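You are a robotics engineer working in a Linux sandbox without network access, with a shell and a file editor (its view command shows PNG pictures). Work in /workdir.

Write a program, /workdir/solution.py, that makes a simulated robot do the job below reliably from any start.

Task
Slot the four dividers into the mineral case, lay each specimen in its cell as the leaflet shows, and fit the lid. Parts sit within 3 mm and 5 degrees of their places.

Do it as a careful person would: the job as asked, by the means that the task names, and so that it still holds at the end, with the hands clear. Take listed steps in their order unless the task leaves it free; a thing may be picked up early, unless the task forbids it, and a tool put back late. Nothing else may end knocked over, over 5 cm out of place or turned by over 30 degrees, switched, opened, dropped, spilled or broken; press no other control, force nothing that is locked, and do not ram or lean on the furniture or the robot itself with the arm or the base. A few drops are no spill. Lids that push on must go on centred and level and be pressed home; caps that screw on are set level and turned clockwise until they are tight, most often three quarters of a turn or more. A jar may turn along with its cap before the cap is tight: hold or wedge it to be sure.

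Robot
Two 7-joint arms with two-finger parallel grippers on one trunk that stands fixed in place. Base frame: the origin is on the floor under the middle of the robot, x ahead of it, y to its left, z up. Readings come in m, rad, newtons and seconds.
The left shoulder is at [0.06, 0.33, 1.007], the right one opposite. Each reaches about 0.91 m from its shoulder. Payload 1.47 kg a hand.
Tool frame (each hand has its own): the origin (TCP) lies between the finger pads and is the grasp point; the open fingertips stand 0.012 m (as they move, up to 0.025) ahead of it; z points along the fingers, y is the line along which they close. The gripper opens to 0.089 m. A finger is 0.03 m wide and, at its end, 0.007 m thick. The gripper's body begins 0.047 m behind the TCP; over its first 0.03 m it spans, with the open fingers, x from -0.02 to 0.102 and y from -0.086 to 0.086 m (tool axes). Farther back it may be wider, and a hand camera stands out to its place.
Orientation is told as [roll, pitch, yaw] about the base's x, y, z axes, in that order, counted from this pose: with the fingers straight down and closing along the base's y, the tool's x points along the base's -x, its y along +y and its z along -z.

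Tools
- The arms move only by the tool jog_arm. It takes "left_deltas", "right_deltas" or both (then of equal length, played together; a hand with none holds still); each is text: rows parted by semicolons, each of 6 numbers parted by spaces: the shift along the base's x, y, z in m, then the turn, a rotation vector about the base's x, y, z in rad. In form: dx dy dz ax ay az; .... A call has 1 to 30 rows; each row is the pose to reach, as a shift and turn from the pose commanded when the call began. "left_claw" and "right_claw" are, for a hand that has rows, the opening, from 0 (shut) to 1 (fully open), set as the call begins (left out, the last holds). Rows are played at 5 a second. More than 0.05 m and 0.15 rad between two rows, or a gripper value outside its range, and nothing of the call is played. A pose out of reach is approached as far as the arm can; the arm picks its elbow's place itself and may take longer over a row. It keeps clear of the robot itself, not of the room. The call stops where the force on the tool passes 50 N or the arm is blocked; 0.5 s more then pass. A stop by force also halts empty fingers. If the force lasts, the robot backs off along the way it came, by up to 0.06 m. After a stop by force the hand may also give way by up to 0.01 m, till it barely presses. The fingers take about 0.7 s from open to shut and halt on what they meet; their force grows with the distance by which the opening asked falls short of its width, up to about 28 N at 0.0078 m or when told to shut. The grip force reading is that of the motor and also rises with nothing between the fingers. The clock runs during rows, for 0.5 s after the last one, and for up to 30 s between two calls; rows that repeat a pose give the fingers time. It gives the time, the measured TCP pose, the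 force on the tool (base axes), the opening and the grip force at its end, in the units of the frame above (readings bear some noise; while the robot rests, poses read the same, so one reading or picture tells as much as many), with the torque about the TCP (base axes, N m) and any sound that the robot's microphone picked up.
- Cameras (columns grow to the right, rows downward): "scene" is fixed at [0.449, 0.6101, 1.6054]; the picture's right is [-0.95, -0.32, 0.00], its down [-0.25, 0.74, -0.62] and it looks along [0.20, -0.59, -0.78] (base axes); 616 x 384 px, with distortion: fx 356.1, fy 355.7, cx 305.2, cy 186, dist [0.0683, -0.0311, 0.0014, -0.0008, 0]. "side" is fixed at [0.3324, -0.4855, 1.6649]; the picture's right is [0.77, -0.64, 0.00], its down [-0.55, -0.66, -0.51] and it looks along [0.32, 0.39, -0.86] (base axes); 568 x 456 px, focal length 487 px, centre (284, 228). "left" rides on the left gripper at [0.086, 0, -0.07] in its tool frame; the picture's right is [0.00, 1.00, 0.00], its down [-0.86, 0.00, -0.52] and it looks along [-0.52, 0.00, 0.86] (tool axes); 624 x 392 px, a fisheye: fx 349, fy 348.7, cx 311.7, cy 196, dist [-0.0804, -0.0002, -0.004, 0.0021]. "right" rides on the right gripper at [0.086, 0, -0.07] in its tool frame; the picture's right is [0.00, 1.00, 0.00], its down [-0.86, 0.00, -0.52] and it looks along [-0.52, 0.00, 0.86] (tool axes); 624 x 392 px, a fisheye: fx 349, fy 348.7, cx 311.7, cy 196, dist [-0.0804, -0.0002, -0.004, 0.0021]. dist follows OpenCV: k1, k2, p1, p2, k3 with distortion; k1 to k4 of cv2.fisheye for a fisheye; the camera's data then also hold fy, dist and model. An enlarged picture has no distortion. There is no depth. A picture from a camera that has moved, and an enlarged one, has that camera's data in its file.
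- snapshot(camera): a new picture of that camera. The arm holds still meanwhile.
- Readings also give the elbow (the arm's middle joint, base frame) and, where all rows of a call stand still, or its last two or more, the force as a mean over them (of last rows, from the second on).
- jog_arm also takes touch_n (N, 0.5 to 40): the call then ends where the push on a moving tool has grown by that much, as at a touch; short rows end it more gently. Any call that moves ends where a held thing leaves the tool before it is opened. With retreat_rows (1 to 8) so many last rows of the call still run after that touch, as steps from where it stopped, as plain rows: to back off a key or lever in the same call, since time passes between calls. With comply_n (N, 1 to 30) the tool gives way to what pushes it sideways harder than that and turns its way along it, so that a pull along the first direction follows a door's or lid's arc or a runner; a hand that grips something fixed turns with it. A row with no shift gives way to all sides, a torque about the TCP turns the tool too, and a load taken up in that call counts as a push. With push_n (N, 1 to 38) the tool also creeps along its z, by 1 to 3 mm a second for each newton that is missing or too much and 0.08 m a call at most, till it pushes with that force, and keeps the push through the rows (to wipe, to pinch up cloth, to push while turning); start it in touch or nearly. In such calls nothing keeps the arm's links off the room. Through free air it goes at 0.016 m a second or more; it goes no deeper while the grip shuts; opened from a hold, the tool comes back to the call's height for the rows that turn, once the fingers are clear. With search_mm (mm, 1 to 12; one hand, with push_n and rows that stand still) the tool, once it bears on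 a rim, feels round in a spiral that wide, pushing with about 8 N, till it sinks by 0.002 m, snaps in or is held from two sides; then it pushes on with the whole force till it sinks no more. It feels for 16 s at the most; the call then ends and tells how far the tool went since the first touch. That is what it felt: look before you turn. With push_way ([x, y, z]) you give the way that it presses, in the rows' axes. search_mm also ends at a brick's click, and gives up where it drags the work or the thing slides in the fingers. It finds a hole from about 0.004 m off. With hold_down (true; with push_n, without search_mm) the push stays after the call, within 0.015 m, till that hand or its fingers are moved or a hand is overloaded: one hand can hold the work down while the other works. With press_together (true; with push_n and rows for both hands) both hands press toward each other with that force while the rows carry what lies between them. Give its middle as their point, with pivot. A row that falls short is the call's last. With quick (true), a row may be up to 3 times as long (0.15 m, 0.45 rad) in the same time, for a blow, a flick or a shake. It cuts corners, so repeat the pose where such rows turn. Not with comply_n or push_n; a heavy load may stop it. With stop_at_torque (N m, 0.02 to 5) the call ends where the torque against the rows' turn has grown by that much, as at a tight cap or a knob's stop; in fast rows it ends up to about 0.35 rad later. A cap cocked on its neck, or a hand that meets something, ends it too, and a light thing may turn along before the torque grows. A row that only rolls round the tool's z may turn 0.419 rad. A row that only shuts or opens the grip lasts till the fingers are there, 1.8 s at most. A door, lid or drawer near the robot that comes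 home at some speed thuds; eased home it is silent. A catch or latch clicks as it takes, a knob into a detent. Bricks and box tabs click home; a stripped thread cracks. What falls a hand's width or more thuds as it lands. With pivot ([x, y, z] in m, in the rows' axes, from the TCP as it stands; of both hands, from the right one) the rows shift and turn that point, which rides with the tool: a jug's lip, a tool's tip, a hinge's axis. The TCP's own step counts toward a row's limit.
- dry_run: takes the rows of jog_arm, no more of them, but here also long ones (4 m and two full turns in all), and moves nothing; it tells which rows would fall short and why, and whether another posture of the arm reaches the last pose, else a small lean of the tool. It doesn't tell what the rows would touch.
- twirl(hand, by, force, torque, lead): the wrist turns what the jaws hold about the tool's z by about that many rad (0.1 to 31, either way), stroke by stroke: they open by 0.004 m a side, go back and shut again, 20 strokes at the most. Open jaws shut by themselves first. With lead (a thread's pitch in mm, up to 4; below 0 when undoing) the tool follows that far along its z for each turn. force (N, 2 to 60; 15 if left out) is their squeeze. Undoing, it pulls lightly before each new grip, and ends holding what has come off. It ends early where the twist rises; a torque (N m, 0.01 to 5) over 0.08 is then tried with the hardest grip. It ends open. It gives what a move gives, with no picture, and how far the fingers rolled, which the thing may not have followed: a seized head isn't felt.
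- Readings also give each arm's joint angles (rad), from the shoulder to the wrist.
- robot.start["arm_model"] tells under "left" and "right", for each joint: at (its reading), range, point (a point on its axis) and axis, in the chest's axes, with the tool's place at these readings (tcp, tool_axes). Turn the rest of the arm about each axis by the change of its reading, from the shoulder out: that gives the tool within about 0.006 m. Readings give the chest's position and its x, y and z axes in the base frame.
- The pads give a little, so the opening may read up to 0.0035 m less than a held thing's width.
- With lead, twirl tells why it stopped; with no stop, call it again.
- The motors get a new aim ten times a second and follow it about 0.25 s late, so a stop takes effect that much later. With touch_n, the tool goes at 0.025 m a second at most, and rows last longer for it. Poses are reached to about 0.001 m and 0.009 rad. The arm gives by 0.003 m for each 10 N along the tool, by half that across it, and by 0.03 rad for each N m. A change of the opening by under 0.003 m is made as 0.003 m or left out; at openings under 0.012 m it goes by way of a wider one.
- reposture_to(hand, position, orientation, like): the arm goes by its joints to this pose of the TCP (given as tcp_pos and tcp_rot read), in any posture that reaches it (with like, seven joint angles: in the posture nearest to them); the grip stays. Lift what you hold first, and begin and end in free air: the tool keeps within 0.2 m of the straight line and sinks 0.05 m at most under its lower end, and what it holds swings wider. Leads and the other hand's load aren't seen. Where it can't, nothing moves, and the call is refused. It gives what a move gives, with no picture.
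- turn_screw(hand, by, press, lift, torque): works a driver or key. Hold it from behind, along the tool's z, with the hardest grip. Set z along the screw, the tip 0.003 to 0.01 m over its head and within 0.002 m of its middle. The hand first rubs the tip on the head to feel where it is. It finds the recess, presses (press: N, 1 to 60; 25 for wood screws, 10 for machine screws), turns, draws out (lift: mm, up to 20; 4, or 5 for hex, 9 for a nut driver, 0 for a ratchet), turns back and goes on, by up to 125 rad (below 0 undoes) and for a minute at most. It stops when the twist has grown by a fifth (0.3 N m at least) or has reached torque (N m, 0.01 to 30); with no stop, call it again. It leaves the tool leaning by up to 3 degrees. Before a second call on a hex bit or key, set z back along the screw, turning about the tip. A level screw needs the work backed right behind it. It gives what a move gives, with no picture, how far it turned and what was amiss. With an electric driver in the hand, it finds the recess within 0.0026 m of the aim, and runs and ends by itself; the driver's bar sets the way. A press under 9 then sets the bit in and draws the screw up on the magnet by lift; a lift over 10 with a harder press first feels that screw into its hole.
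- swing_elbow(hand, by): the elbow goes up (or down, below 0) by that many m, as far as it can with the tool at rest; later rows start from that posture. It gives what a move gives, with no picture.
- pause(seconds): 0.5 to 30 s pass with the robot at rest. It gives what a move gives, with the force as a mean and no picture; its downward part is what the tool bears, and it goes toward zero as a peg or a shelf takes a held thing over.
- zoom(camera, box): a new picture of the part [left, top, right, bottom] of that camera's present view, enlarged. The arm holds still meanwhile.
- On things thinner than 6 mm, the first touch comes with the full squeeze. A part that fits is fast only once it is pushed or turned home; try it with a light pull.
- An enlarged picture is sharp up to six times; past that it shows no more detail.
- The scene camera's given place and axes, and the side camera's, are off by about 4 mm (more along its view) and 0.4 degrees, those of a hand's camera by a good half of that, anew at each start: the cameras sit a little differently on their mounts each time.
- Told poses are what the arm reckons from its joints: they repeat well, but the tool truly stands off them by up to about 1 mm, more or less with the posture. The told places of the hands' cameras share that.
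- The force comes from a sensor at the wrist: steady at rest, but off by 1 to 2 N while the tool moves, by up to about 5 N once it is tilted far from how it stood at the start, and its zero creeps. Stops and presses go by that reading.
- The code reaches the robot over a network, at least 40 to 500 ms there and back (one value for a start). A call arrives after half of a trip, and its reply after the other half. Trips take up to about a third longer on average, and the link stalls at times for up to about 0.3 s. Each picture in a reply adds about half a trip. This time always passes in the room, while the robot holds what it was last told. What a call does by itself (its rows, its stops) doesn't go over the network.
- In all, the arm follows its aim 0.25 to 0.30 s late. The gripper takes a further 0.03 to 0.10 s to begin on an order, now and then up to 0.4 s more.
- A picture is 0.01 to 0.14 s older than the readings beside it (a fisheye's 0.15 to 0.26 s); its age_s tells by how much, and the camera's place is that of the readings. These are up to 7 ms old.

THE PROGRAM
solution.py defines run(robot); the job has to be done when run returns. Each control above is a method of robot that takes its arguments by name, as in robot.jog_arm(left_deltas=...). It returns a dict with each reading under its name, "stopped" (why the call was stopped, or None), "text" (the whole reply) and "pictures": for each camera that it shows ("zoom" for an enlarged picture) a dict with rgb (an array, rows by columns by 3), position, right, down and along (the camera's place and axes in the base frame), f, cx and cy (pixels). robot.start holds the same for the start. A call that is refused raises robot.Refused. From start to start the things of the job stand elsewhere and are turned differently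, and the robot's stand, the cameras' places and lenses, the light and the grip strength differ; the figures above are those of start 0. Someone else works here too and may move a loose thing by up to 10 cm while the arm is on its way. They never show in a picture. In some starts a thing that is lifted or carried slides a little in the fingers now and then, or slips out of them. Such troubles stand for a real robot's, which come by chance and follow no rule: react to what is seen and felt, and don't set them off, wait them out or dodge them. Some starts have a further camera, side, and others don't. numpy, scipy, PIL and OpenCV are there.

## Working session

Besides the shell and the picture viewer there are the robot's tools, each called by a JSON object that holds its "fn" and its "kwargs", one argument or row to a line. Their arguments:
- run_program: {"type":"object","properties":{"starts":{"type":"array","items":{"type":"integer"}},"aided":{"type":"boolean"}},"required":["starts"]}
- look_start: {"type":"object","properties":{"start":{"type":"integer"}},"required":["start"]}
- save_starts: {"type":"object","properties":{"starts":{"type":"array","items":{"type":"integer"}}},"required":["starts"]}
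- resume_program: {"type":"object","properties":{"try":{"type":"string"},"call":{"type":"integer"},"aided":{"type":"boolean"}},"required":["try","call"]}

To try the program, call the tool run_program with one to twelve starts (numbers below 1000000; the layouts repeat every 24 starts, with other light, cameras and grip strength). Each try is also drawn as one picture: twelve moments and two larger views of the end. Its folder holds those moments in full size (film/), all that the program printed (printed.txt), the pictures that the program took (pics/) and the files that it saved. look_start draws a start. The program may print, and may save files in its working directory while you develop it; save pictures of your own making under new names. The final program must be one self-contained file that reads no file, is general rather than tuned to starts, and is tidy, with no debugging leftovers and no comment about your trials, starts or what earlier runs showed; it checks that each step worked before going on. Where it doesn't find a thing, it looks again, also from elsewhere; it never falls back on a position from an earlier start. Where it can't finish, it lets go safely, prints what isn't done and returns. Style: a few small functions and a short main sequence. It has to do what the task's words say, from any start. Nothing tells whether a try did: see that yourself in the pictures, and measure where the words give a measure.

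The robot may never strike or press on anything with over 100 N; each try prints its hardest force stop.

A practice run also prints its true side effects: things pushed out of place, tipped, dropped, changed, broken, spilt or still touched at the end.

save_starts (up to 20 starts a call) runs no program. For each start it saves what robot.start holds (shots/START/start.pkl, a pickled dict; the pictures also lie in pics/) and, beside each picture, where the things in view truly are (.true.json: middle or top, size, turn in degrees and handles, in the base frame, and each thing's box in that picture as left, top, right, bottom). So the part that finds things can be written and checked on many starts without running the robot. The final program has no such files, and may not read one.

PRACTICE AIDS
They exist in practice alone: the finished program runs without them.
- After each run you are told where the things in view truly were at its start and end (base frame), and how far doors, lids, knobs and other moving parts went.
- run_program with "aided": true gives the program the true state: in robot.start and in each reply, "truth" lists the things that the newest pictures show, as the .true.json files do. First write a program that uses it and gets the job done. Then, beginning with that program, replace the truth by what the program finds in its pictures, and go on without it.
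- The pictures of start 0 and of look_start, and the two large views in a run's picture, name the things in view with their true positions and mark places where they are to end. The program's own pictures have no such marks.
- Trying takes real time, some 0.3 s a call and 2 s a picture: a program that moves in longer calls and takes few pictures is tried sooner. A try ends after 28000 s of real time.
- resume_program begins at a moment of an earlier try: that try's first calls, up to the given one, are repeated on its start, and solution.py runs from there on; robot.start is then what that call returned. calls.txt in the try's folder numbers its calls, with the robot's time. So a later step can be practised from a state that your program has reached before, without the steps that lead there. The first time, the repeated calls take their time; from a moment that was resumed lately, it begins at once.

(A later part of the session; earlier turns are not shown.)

View /workdir/tmp/v1.png

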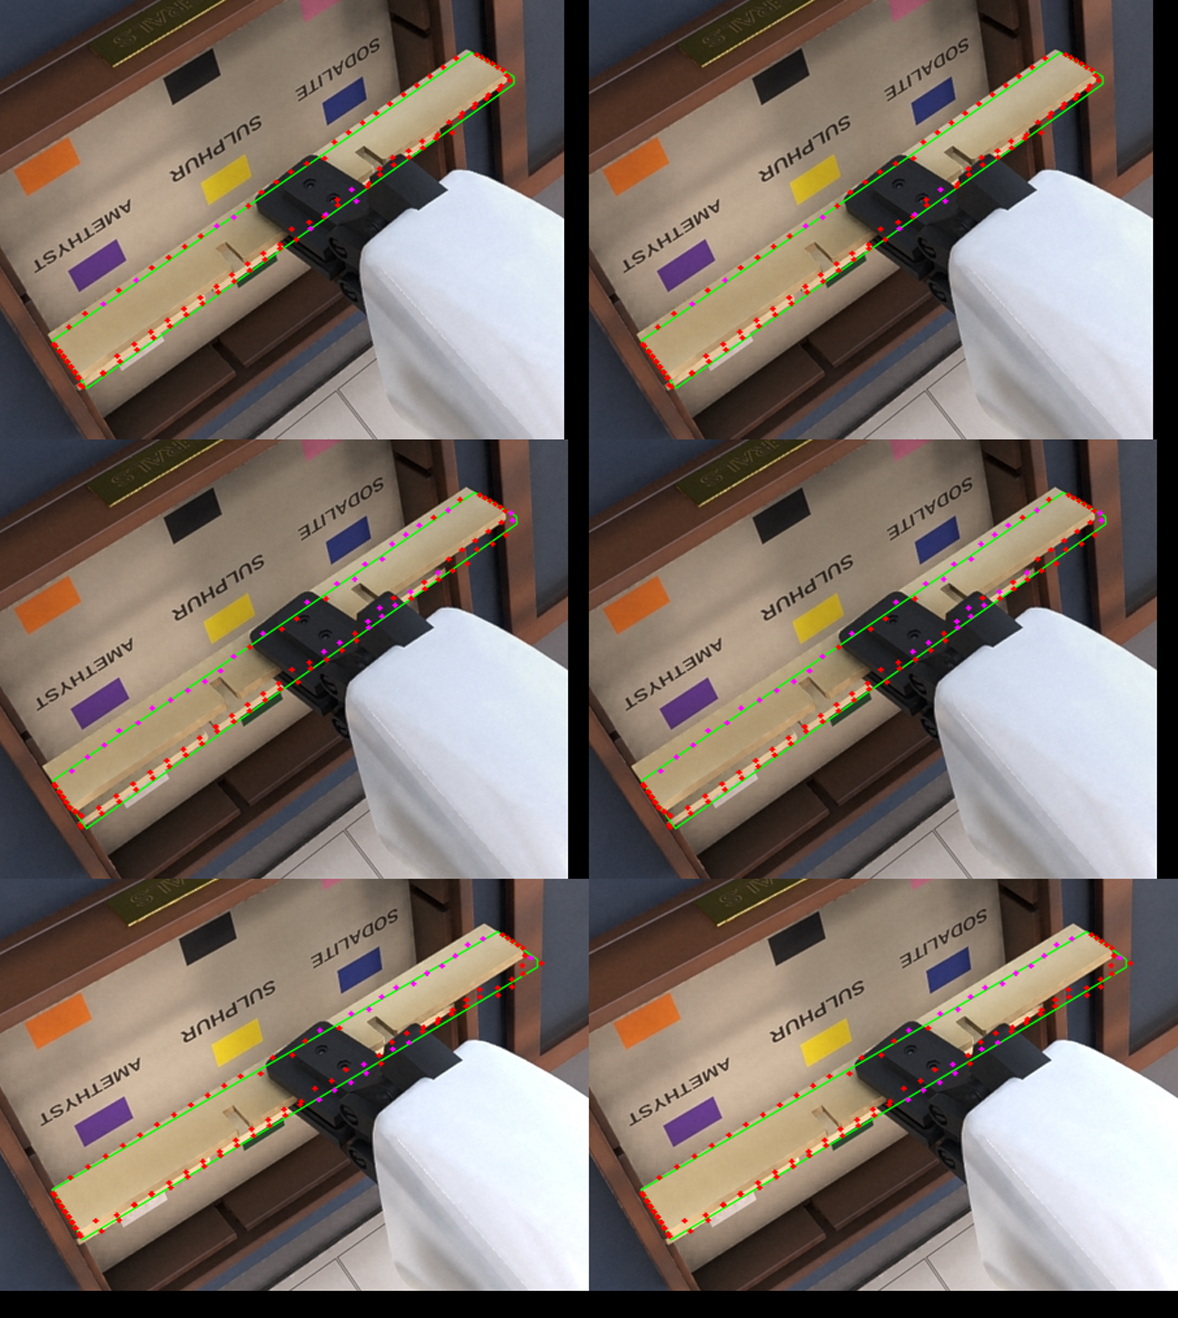

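```bash
cd /workdir && wc -l src/*.py && cat src/head.py src/consts.py src/stones.py src/geom.py
```

```text
  191 src/arm.py
   17 src/consts.py
   98 src/geom.py
   17 src/head.py
  421 src/job.py
  318 src/kit.py
   40 src/stones.py
  201 src/view.py
 1303 total
"""Fit the dividers, the specimens and the lid into the mineral case.

Every part goes the same way: it is found and measured with the hand cameras, gripped, measured again
in the hand, lowered by touch and looked at in its place. Lengths are in m, poses are 4x4 matrices.
"""
from collections import namedtuple
from contextlib import suppress
from copy import copy
from itertools import product

import cv2
import numpy as np
from numpy.linalg import inv, norm
from scipy.ndimage import distance_transform_edt, uniform_filter1d
from scipy.optimize import least_squares
from scipy.spatial import ConvexHull
from scipy.spatial.transform import Rotation

UP = np.array([0, 0, 1.0])
DOWN = np.diag([1.0, -1, -1, 1])
OPEN = 0.089                  # the gripper's full opening
BOARD = 0.748                 # height of the craft board's top; the table is 8 mm lower
FLOOR, RIM = 0.0085, 0.039    # the case's floor and rim above the board
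WARM = np.array([2, 0, -2.0])  # the step in log colour from the board or the table to wood
BRIGHT, YELLOW = np.array([1.3, 1.3, 1.3]), np.array([1, 4, -5.0])
HOPELESS = 100                 # the cost of a move that can't be made
RANDOM = np.random.default_rng(0)

COLOURS = {
    "board": (87, 97, 115), "table": (157, 150, 149), "lining": (235, 224, 200), "frame": (150, 105, 85),
    "quartz": (240, 236, 232), "malachite": (85, 160, 108), "jasper": (205, 85, 68), "amethyst": (170, 115, 195),
    "sulphur": (238, 222, 90), "sodalite": (105, 120, 190), "calcite": (245, 190, 115), "obsidian": (60, 55, 52),
    "rhodonite": (242, 155, 176)}
PALE = ("lining", "quartz", "calcite", "sulphur")  # what the dividers and the case's lining can look like

# The specimens in the leaflet's order, far row first and from left to right, each with its corners
# (x,y,z in 0.1 mm) as the leaflet shows it lying in its cell.
SPECIMENS = {
    "jasper": """
        -33,-142,-105 106,76,-105 60,136,-105 -123,-91,-65 -23,-175,-52 113,-120,-61 146,24,-62 40,171,-49
        -83,145,-59 -137,68,-44 -138,67,-60 -141,53,-61 -140,0,20 18,-174,29 125,-86,20 131,90,30 50,163,17
        -100,136,31 -115,-137,48 70,-65,103 126,95,43 126,102,40 -43,-90,117 25,115,110 -82,62,115""",
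    "malachite": """
        -121,-57,-105 -5,-142,-105 108,-62,-105 110,43,-105 -19,149,-105 -119,60,-105 -143,-3,-43 -95,-162,-73
        60,-168,-47 137,-11,-44 99,128,-42 38,190,-68 -138,-29,24 -42,-186,19 -35,-191,16 1,180,29 -123,123,27
        -21,-120,104 65,-172,48 148,-12,49 83,136,48 39,90,104 -123,123,43 -128,103,36 -97,20,80 69,-59,113""",
    "quartz": """
        -23,-141,-105 -12,-148,-105 84,-108,-105 96,65,-105 12,147,-105 -73,121,-105 -140,-105,-61 -18,-174,-54
        -7,-176,-55 156,-8,-43 74,147,-56 -18,170,-67 -155,45,-44 -97,-152,34 92,-133,-34 133,-93,31 25,170,24
        -157,-16,44 -59,-78,98 -3,-175,49 135,50,43 74,68,103 -80,141,47 -83,62,93 49,-92,111""",
    "sodalite": """
        -128,-3,-105 -24,-138,-105 117,-14,-105 24,143,-105 -88,119,-105 -150,-6,-71 -89,-143,-51 34,-192,-47
        126,65,-67 11,183,-63 -3,192,-67 -109,119,-59 130,-116,-31 154,49,30 51,160,31 -134,52,21 -70,-84,103
        -108,-141,37 6,-167,43 117,-90,40 81,-45,84 -73,158,44 41,101,108 -86,44,119""",
    "sulphur": """
        -114,-68,-105 8,-141,-105 77,122,-105 5,163,-105 -124,-74,-46 -28,-173,-65 129,-110,-73 152,-5,-67
        54,169,-39 -76,153,-48 -150,56,-66 65,-175,23 -108,127,27 -153,25,29 -74,-59,103 -83,-154,48 149,-75,50
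        97,41,89 138,82,43 59,165,43 -35,114,98 19,-105,107""",
    "amethyst": """
        -124,-36,-105 -37,-147,-105 72,-124,-105 115,29,-105 34,145,-105 -71,124,-105 -141,-10,-47 -90,-154,-57
        134,-36,-50 98,133,-63 -26,168,-74 -105,-148,27 111,-132,21 -44,185,26 -135,74,28 -26,-109,103 -15,-178,44
        137,-3,52 77,69,82 72,167,42 -75,76,99 72,-59,111""",
    "rhodonite": """
        -5,-147,-105 83,-107,-105 116,50,-105 1,161,-105 -134,-107,-54 24,-185,-73 123,-77,-48 147,23,-55 84,165,-71
        -68,180,-46 -156,56,-48 -144,-44,23 59,-149,33 -124,89,21 -42,-175,41 45,-98,87 159,-19,37 78,81,97
        110,128,37 -31,178,39 -81,59,97 -57,-74,109 -49,-83,105""",
    "obsidian": """
        -47,-124,-105 101,-89,-105 116,46,-105 55,134,-105 -103,90,-105 -130,-54,-62 141,13,-47 106,160,-37
        -56,185,-46 -148,47,-56 -50,-165,24 -15,-185,-35 115,-117,19 116,-109,26 139,21,16 78,177,31 -80,-53,94
        -108,-116,36 75,93,96 -61,160,50 -144,38,43 28,-96,117 -41,99,116""",
    "calcite": """
        -118,-4,-105 -72,-118,-105 49,-127,-105 123,-12,-105 56,126,-105 -55,126,-105 27,-182,-49 133,-67,-58
        121,119,-39 0,178,-64 -116,118,-37 -45,-179,16 -41,-179,19 117,-94,18 158,26,17 -59,165,31 -147,-88,52
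        -1,-109,89 91,20,82 94,141,39 -51,106,104 -159,58,39 -85,-31,111"""}


# ---------------------------------------------------------------- geometry

def pose(at=(0, 0, 0), turn=(0, 0, 0)):
    """The pose with this position and rotation vector, or a stack of them."""
    at, turn = np.broadcast_arrays(np.array(at, float), np.array(turn, float))
    T = np.zeros(at.shape[:-1] + (4, 4))
    T[..., :3, :3], T[..., :3, 3], T[..., 3, 3] = Rotation.from_rotvec(turn.copy()).as_matrix(), at, 1
    return T


def turn_of(T):
    return Rotation.from_matrix(T[..., :3, :3]).as_rotvec()


def yaw_of(T):
    return np.arctan2(T[..., 1, 0] - T[..., 0, 1], T[..., 0, 0] + T[..., 1, 1])


def put(T, points):
    return np.asarray(points, float) @ np.swapaxes(T[..., :3, :3], -1, -2) + (T[:, None, :3, 3] if T.ndim > 2 else T[:3, 3])


def nudge(T, shift=(0, 0, 0), turn=(0, 0, 0)):
    """T shifted, and turned about its own origin, along the base's axes."""
    return pose(T[..., :3, 3] + shift, turn) @ pose(-T[..., :3, 3]) @ T


def blend(A, B, share):
    """The pose, or the poses, that lie this share of the way from A to B."""
    return nudge(A, np.multiply.outer(share, (B - A)[:3, 3]), np.multiply.outer(share, turn_of(B @ inv(A))))


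def apart(A, B):
    """The distance and the angle between two poses."""
    return norm(A[:3, 3] - B[:3, 3]), norm(turn_of(inv(A) @ B))


def wrap(angle):
    return (angle + np.pi) % (2 * np.pi) - np.pi


def box(size, middle=(0, 0, 0), step=np.inf):
    """The corners of a box, or a grid of points in it."""
    counts = np.maximum(np.ceil(np.divide(size, step)), 1).astype(int) + 1
    return np.array(list(product(*(np.linspace(-.5, .5, count) for count in counts)))) * size + middle


def frame(size, width, middle):
    """The four bars of a rectangular frame."""
    return [box(np.where(axis, width, size), middle + side * (np.array(size) - width) / 2 * axis)
            for axis in np.eye(3)[:2] for side in (-1, 1)]


def faces(corners):
    """The planes of a convex body, as rows of outward normal and offset."""
    return np.unique(ConvexHull(corners).equations.round(5), axis=0)


def clearance(points, solids):
    """How far each set of points keeps from the solids and from all that is under them, up to 1 cm."""
    flat = np.float32(points.reshape(-1, 3).T)
    gaps, least, most = np.full(flat.shape[1], 0.01), flat.min(1, initial=9), flat.max(1, initial=-9)
    for corners in solids:
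        low, high = np.float32(corners.min(0) - (0.01, 0.01, 9)), np.float32(corners.max(0) + 0.01)
        if (low < most).all() and (least < high).all():
            near = np.flatnonzero(((flat > low[:, None]) & (flat < high[:, None])).all(0))
            planes = faces(np.r_[corners, corners * [1, 1, 0]])
            gaps[near] = np.minimum(gaps[near], (planes[:, :3] @ flat[:, near] + planes[:, 3:]).max(0))
    return gaps.reshape(points.shape[:-1]).min(-1)


def search(cost, size, count=2500):
    """The point of a unit cube, of so many dimensions, with about the least cost."""
    tries = RANDOM.random((count, size))
    for _ in range(7):
        best = tries[np.argsort(cost(tries))[:20]]
        steps = RANDOM.normal(size=(240, size)) * 10 ** RANDOM.uniform(-2.7, -0.7, (240, size))
        tries = np.r_[best, np.clip(np.repeat(best, 12, 0) + steps, 0, 1)]
    return best[:1]


def between(shares, *ranges):
    """The columns of shares from 0 to 1, each stretched to its range."""
    return [low + (high - low) * share for share, (low, high) in zip(shares.T, ranges)]


def tool_pose(at, heading, lean=(0, 0)):
    """A hand pointing down: its camera's side faces the heading, its fingers lean along x and y."""
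    return pose(at, np.dot(lean, [(0, -1, 0), (1, 0, 0)])) @ pose(turn=np.multiply.outer(heading, UP)) @ DOWN


def attitude(T):
    """The heading and the lean of a tool pose."""
    x, y, z = np.moveaxis(T[..., :3, 2], -1, 0)
    ratio = 1 / np.sinc(np.arctan2(np.hypot(x, y), -z) / np.pi)
    return np.stack([yaw_of(T @ DOWN), x * ratio, y * ratio], -1)
```

```bash
cd /workdir && cat src/view.py
```

```text
# ---------------------------------------------------------------- pictures

def camera_pose(picture):
    axes = Rotation.from_matrix(np.c_[picture["right"], picture["down"], picture["along"]])
    return pose(picture["position"], axes.as_rotvec())


def shade(colour):
    """Colours as two hue terms and a brightness, each in units of how much it varies with the light."""
    red, green, blue = np.moveaxis(np.log(np.add(colour, 12.0)), -1, 0)
    return np.stack([(red - green) / 0.1, (blue - green) / 0.1, (red + green + blue) / 0.8], -1)


def likeness(colour, light=1):
    """For each of the known colours, how likely it is that a pixel shows it; the specimens may also glare."""
    known, glossy = np.array(list(COLOURS.values())), np.isin(list(COLOURS), list(SPECIMENS))
    chance = sum(weight * (1 + ((shade(colour)[..., None, :] - shade(lit)) ** 2).sum(-1) / 4) ** -4
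                 for lit, weight in ((light * known, 1), (np.minimum(1.5 * known, 255), 0.4 * glossy)))
    return dict(zip(COLOURS, np.moveaxis(chance / chance.sum(-1, keepdims=True), -1, 0)))


def sample(image, pixels, beyond=0):
    """An image's values at a 2-d array of pixels."""
    return cv2.remap(image, np.float32(pixels), None, cv2.INTER_LINEAR, borderValue=beyond)


class View:
    """An undistorted picture with the pose of its camera and the fingers that stand in it."""

    def __init__(self, picture, mount, hand):
        self.camera, self.hand = camera_pose(picture) @ mount, hand
        self.f, self.centre = picture["f"], np.array([picture["cx"], picture["cy"]]) - 0.5
        self.rgb = cv2.GaussianBlur(picture["rgb"].astype(np.float32), (0, 0), 0.8)
        self.free = np.ones(self.rgb.shape[:2], np.uint8)

    def pixels(self, points):
        seen = (points - self.camera[:3, 3]) @ self.camera[:3, :3]
        return seen[..., :2] / np.maximum(seen[..., 2:], 1e-3) * self.f + self.centre

    def scale(self, point):
        """Pixels per metre at a point."""
        return self.f / norm(point - self.camera[:3, 3])

    def past(self, solids, points=None):
        """This view without the fingers and these solids, or just those that may hide these points."""
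        view = copy(self)
        view.free = self.free.copy()
        for corners in self.hand + solids:
            planes = faces(corners)
            if points is None or (np.vstack([points, self.camera[:3, 3]]) @ planes[:, :3].T + planes[:, 3]).min(0).max() < -0.003:
                hull = cv2.convexHull(self.pixels(corners).clip(-2e4, 2e4).astype(np.int32))
                cv2.fillConvexPoly(view.free, hull, 0)
                cv2.polylines(view.free, [hull], True, 0, int(0.003 * self.scale(corners.mean(0))) + 1)
        return view

    def colours(self, pixels):
        """The colours at a 2-d array of pixels, and which of them can be seen."""
        return sample(self.rgb, pixels), sample(self.free, pixels) > 0

    def line_gaps(self, point):
        """For each pixel, how far it is from a long straight edge, at the scale of things near a point."""
        blank, scale = np.ones_like(self.free), self.scale(point)
        for channel in (0, 2):
            lines = cv2.createLineSegmentDetector(quant=1.0).detect(np.uint8(80 * np.log(self.rgb[..., channel] + 12) - 195))[0]
            cv2.polylines(blank, [np.int32(16 * ends) for ends in lines.reshape(-1, 2, 2) if norm(ends[0] - ends[1]) > 0.02 * scale], False, 0, shift=4)
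        return cv2.distanceTransform(blank, cv2.DIST_L2, 3) / scale

    def tangents(self, pixels, normals):
        """The planes through the camera that touch an outline at these pixels: normals and offsets."""
        across = np.c_[normals, -((pixels - self.centre) * normals).sum(1) / self.f] @ self.camera[:3, :3].T
        across /= norm(across, axis=1, keepdims=True)
        return np.c_[across, across @ self.camera[:3, 3]]


def creases(corners, eye):
    """Both ends of the sharp edges that a convex body shows to the eye within its outline."""
    hull = ConvexHull(corners)
    front, normals, beside = hull.equations @ np.r_[eye, 1] > 0, hull.equations[:, :3], hull.neighbors
    sharp = (normals[:, None] * normals[beside]).sum(2) < 0.93
    face, corner = np.nonzero(sharp & front[:, None] & front[beside] & (beside > np.arange(len(front))[:, None]))
    return corners[hull.simplices[face[:, None], (corner[:, None] + (1, 2)) % 3]]


def outline(view, T, corners, creased):
    """Points along a convex body's outline in the picture, and its creases if asked: with pixels and normals."""
    ring = corners[cv2.convexHull(np.float32(view.pixels(put(T, corners))), returnPoints=False)[:, 0]]
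    lines = np.stack([ring, np.roll(ring, -1, 0)], 1)
    if creased:
        lines = np.r_[lines, creases(corners, put(inv(T), view.camera[:3, 3]))]
    sides = np.diff(view.pixels(put(T, lines)), axis=1)[:, 0]
    lengths = norm(sides, axis=1)
    counts = np.clip(1.5 * np.sqrt(lengths) - 2, 0, 40).astype(int)
    side = np.repeat(np.arange(len(lines)), counts)
    share = np.concatenate([(np.arange(n) + 1) / (n + 1) for n in counts])[:, None]
    points = lines[side, 0] * (1 - share) + lines[side, 1] * share
    return points, view.pixels(put(T, points)), sides[side, ::-1] * [1, -1] / lengths[side, None]


def edges(view, T, corners, tint, reach):
    """Search across a body's outline for where its tint ends; without a tint, for any edge, at its creases too.

    Gives the outline's points, the pixels found for them, the normals and how clear each edge is (below 0: hidden).
    """
    points, pixels, normals = outline(view, T, corners, tint is None)
    if not len(points):
        return points, pixels, normals, np.zeros(0)
    n, rows = int(np.clip(reach * view.scale(put(T, corners).mean(0)), 2, 60)) + 5, np.arange(len(points))
    colour, seen = view.colours(pixels[:, None] + np.arange(-n, n + 1)[:, None] * normals[:, None])
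    level = uniform_filter1d(np.log(colour + 12), 3, axis=1)
    change = level[:, :-8] - level[:, 8:]
    drop = np.clip(3 * norm(change, axis=2) if tint is None else change @ tint, 0, 1) * seen[:, :-8] * seen[:, 8:]
    steep = norm(colour[:, 3:-5] - colour[:, 5:-3], axis=2)
    at = (np.sqrt(steep) * drop)[:, 1:-1].argmax(1) + 1
    for _ in range(2):
        at = np.clip(at + np.argmax([steep[rows, at + i] for i in (-1, 0, 1)], 0) - 1, 1, 2 * n - 9)
    before, peak, after = (steep[rows, at + i] for i in (-1, 0, 1))
    fine = np.clip((after - before) / np.maximum(2 * (2 * peak - before - after), 1e-6), -1, 1)
    found = pixels + (at + fine + 4 - n)[:, None] * normals
    return points, found, normals, np.where(seen[:, n - 5:n + 6].all(1), drop[rows, at], -1)


def fit(views, T, marks, slack, reaches):
    """Move the pose T until the outlines of its marks, (corners, tint), lie on edges in the views.

    slack is how far T may be off, as shifts along and turns about its own axes; the cameras of all but
    the last view may be a little off too. Gives the pose and the share of outline that is borne out.
    """
    start, slack = T, np.r_[slack, np.full(3 * len(views) - 3, 0.0005), 0, 0, 0]
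    step, shifts = 0 * slack, np.zeros((len(views), 3))
    for reach in reaches:
        rows = []
        for index, view in enumerate(views):
            for corners, tint in marks(T, view.camera[:3, 3]) if callable(marks) else marks:
                points, found, normals, clear = edges(view, nudge(T, shifts[index]), corners, tint, reach)
                rows.append(np.c_[points, view.tangents(found, normals), clear, np.full(len(clear), index)])
        rows = np.vstack(rows)
        points, across, (offset, clear, index) = rows[:, :3], rows[:, 3:6], rows[:, 6:].T
        if (clear > 0).sum() < 12:
            return start, 0.0
        own = (np.eye(len(views))[index.astype(int), :, None] * across[:, None]).reshape(len(points), -1)
        for _ in range(4):
            miss = (put(T, points) * across).sum(1) + own @ shifts.ravel() - offset
            slope = np.c_[across @ start[:3, :3], np.cross(points, across @ T[:3, :3]), own] * slack
            weight = (clear > 0.3) * clear / (1 + (miss / (reach / 4)) ** 2) ** 2 / (reach / 2) ** 2
            step -= np.linalg.solve(slope.T * weight @ slope + np.eye(len(step)), slope.T @ (weight * miss) + step)
            shift, turn, *shifts = (step * slack).reshape(-1, 3)
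            T, shifts = start @ pose(shift, turn), np.array(shifts)
    return T, np.mean((abs(miss) < reach / 2) & (clear > 0.3)) / max(np.mean(clear >= 0), 0.4)


def ring(size, width, weight):
    """A stencil of four strips along the inside of a rectangle's sides."""
    return [(np.ptp(bar, axis=0)[:2], bar.mean(0)[:2], weight / 4) for bar in frame((*size, 0), width, 0)]


def match(chart, stencil, yaw, step):
    """Slide a turned stencil of weighted rectangles, (size, middle, weight), over a chart."""
    half = int(max(norm(np.abs(middle) + np.divide(size, 2)) for size, middle, _ in stencil) / step) + 1
    cells, kernel = np.dstack(np.mgrid[-half:half + 1, -half:half + 1]) * step @ pose(turn=yaw * UP)[:2, :2], 0
    for size, middle, weight in stencil:
        mask = np.clip((np.divide(size, 2) - abs(cells - middle)) / step + 0.5, 0, 1).prod(-1)
        kernel = kernel + weight * mask / mask.sum()
    return cv2.filter2D(np.float32(chart), -1, kernel, borderType=cv2.BORDER_REPLICATE)


class Chart:
    """Several views laid together as one map of the table's colours, seen from straight above."""
    step = 0.002
    cells = np.stack(np.meshgrid(np.arange(0.44, 0.94, step), np.arange(-0.72, 0.66, step), [BOARD + 0.018],
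                                 indexing="ij"), -1)[:, :, 0]

    def __init__(self, views):
        self.maps, total = dict.fromkeys(COLOURS, 0), 0
        for view in views:
            colour, seen = view.past([]).colours(view.pixels(self.cells))
            shown = colour[seen & (self.cells[..., 0] < 0.84)]
            board = np.median(shown[np.argsort(shown[:, 0] - shown[:, 2])[:len(shown) // 8]], axis=0)
            weight = seen / norm(self.cells - view.camera[:3, 3], axis=2) ** 16
            self.maps = {name: self.maps[name] + weight * like for name, like in likeness(colour, np.clip(board / COLOURS["board"], 0.7, 1.4)).items()}
            total = total + weight
        nearest = tuple(distance_transform_edt(total == 0, return_indices=True)[1])
        self.maps = {name: like[nearest] / total[nearest] for name, like in self.maps.items()}

    def under(self, solids):
        """Which cells lie under or close beside these solids."""
        mask = np.zeros(self.cells.shape[:2], np.uint8)
        for corners in solids:
            cv2.fillConvexPoly(mask, cv2.convexHull(np.int32((corners - self.cells[0, 0])[:, 1::-1] / self.step)), 1)
        return cv2.dilate(mask, np.ones((7, 7)))

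    def find(self, part, chance):
        """The pose at which all of a part's stencils match best, weighed by each cell's chance, or None."""
        chart = sum(self.maps[name] for name in part.colours)
        scores = chance * np.array([np.min([match(chart, stencil, yaw, self.step) for stencil in part.stencils], 0)
                                    for yaw in part.yaws])
        turn, row, column = np.unravel_index(scores.argmax(), scores.shape)
        if scores.max() > 0.05:
            return pose([*self.cells[row, column, :2], BOARD + part.height], part.yaws[turn] * UP)
        return None
```

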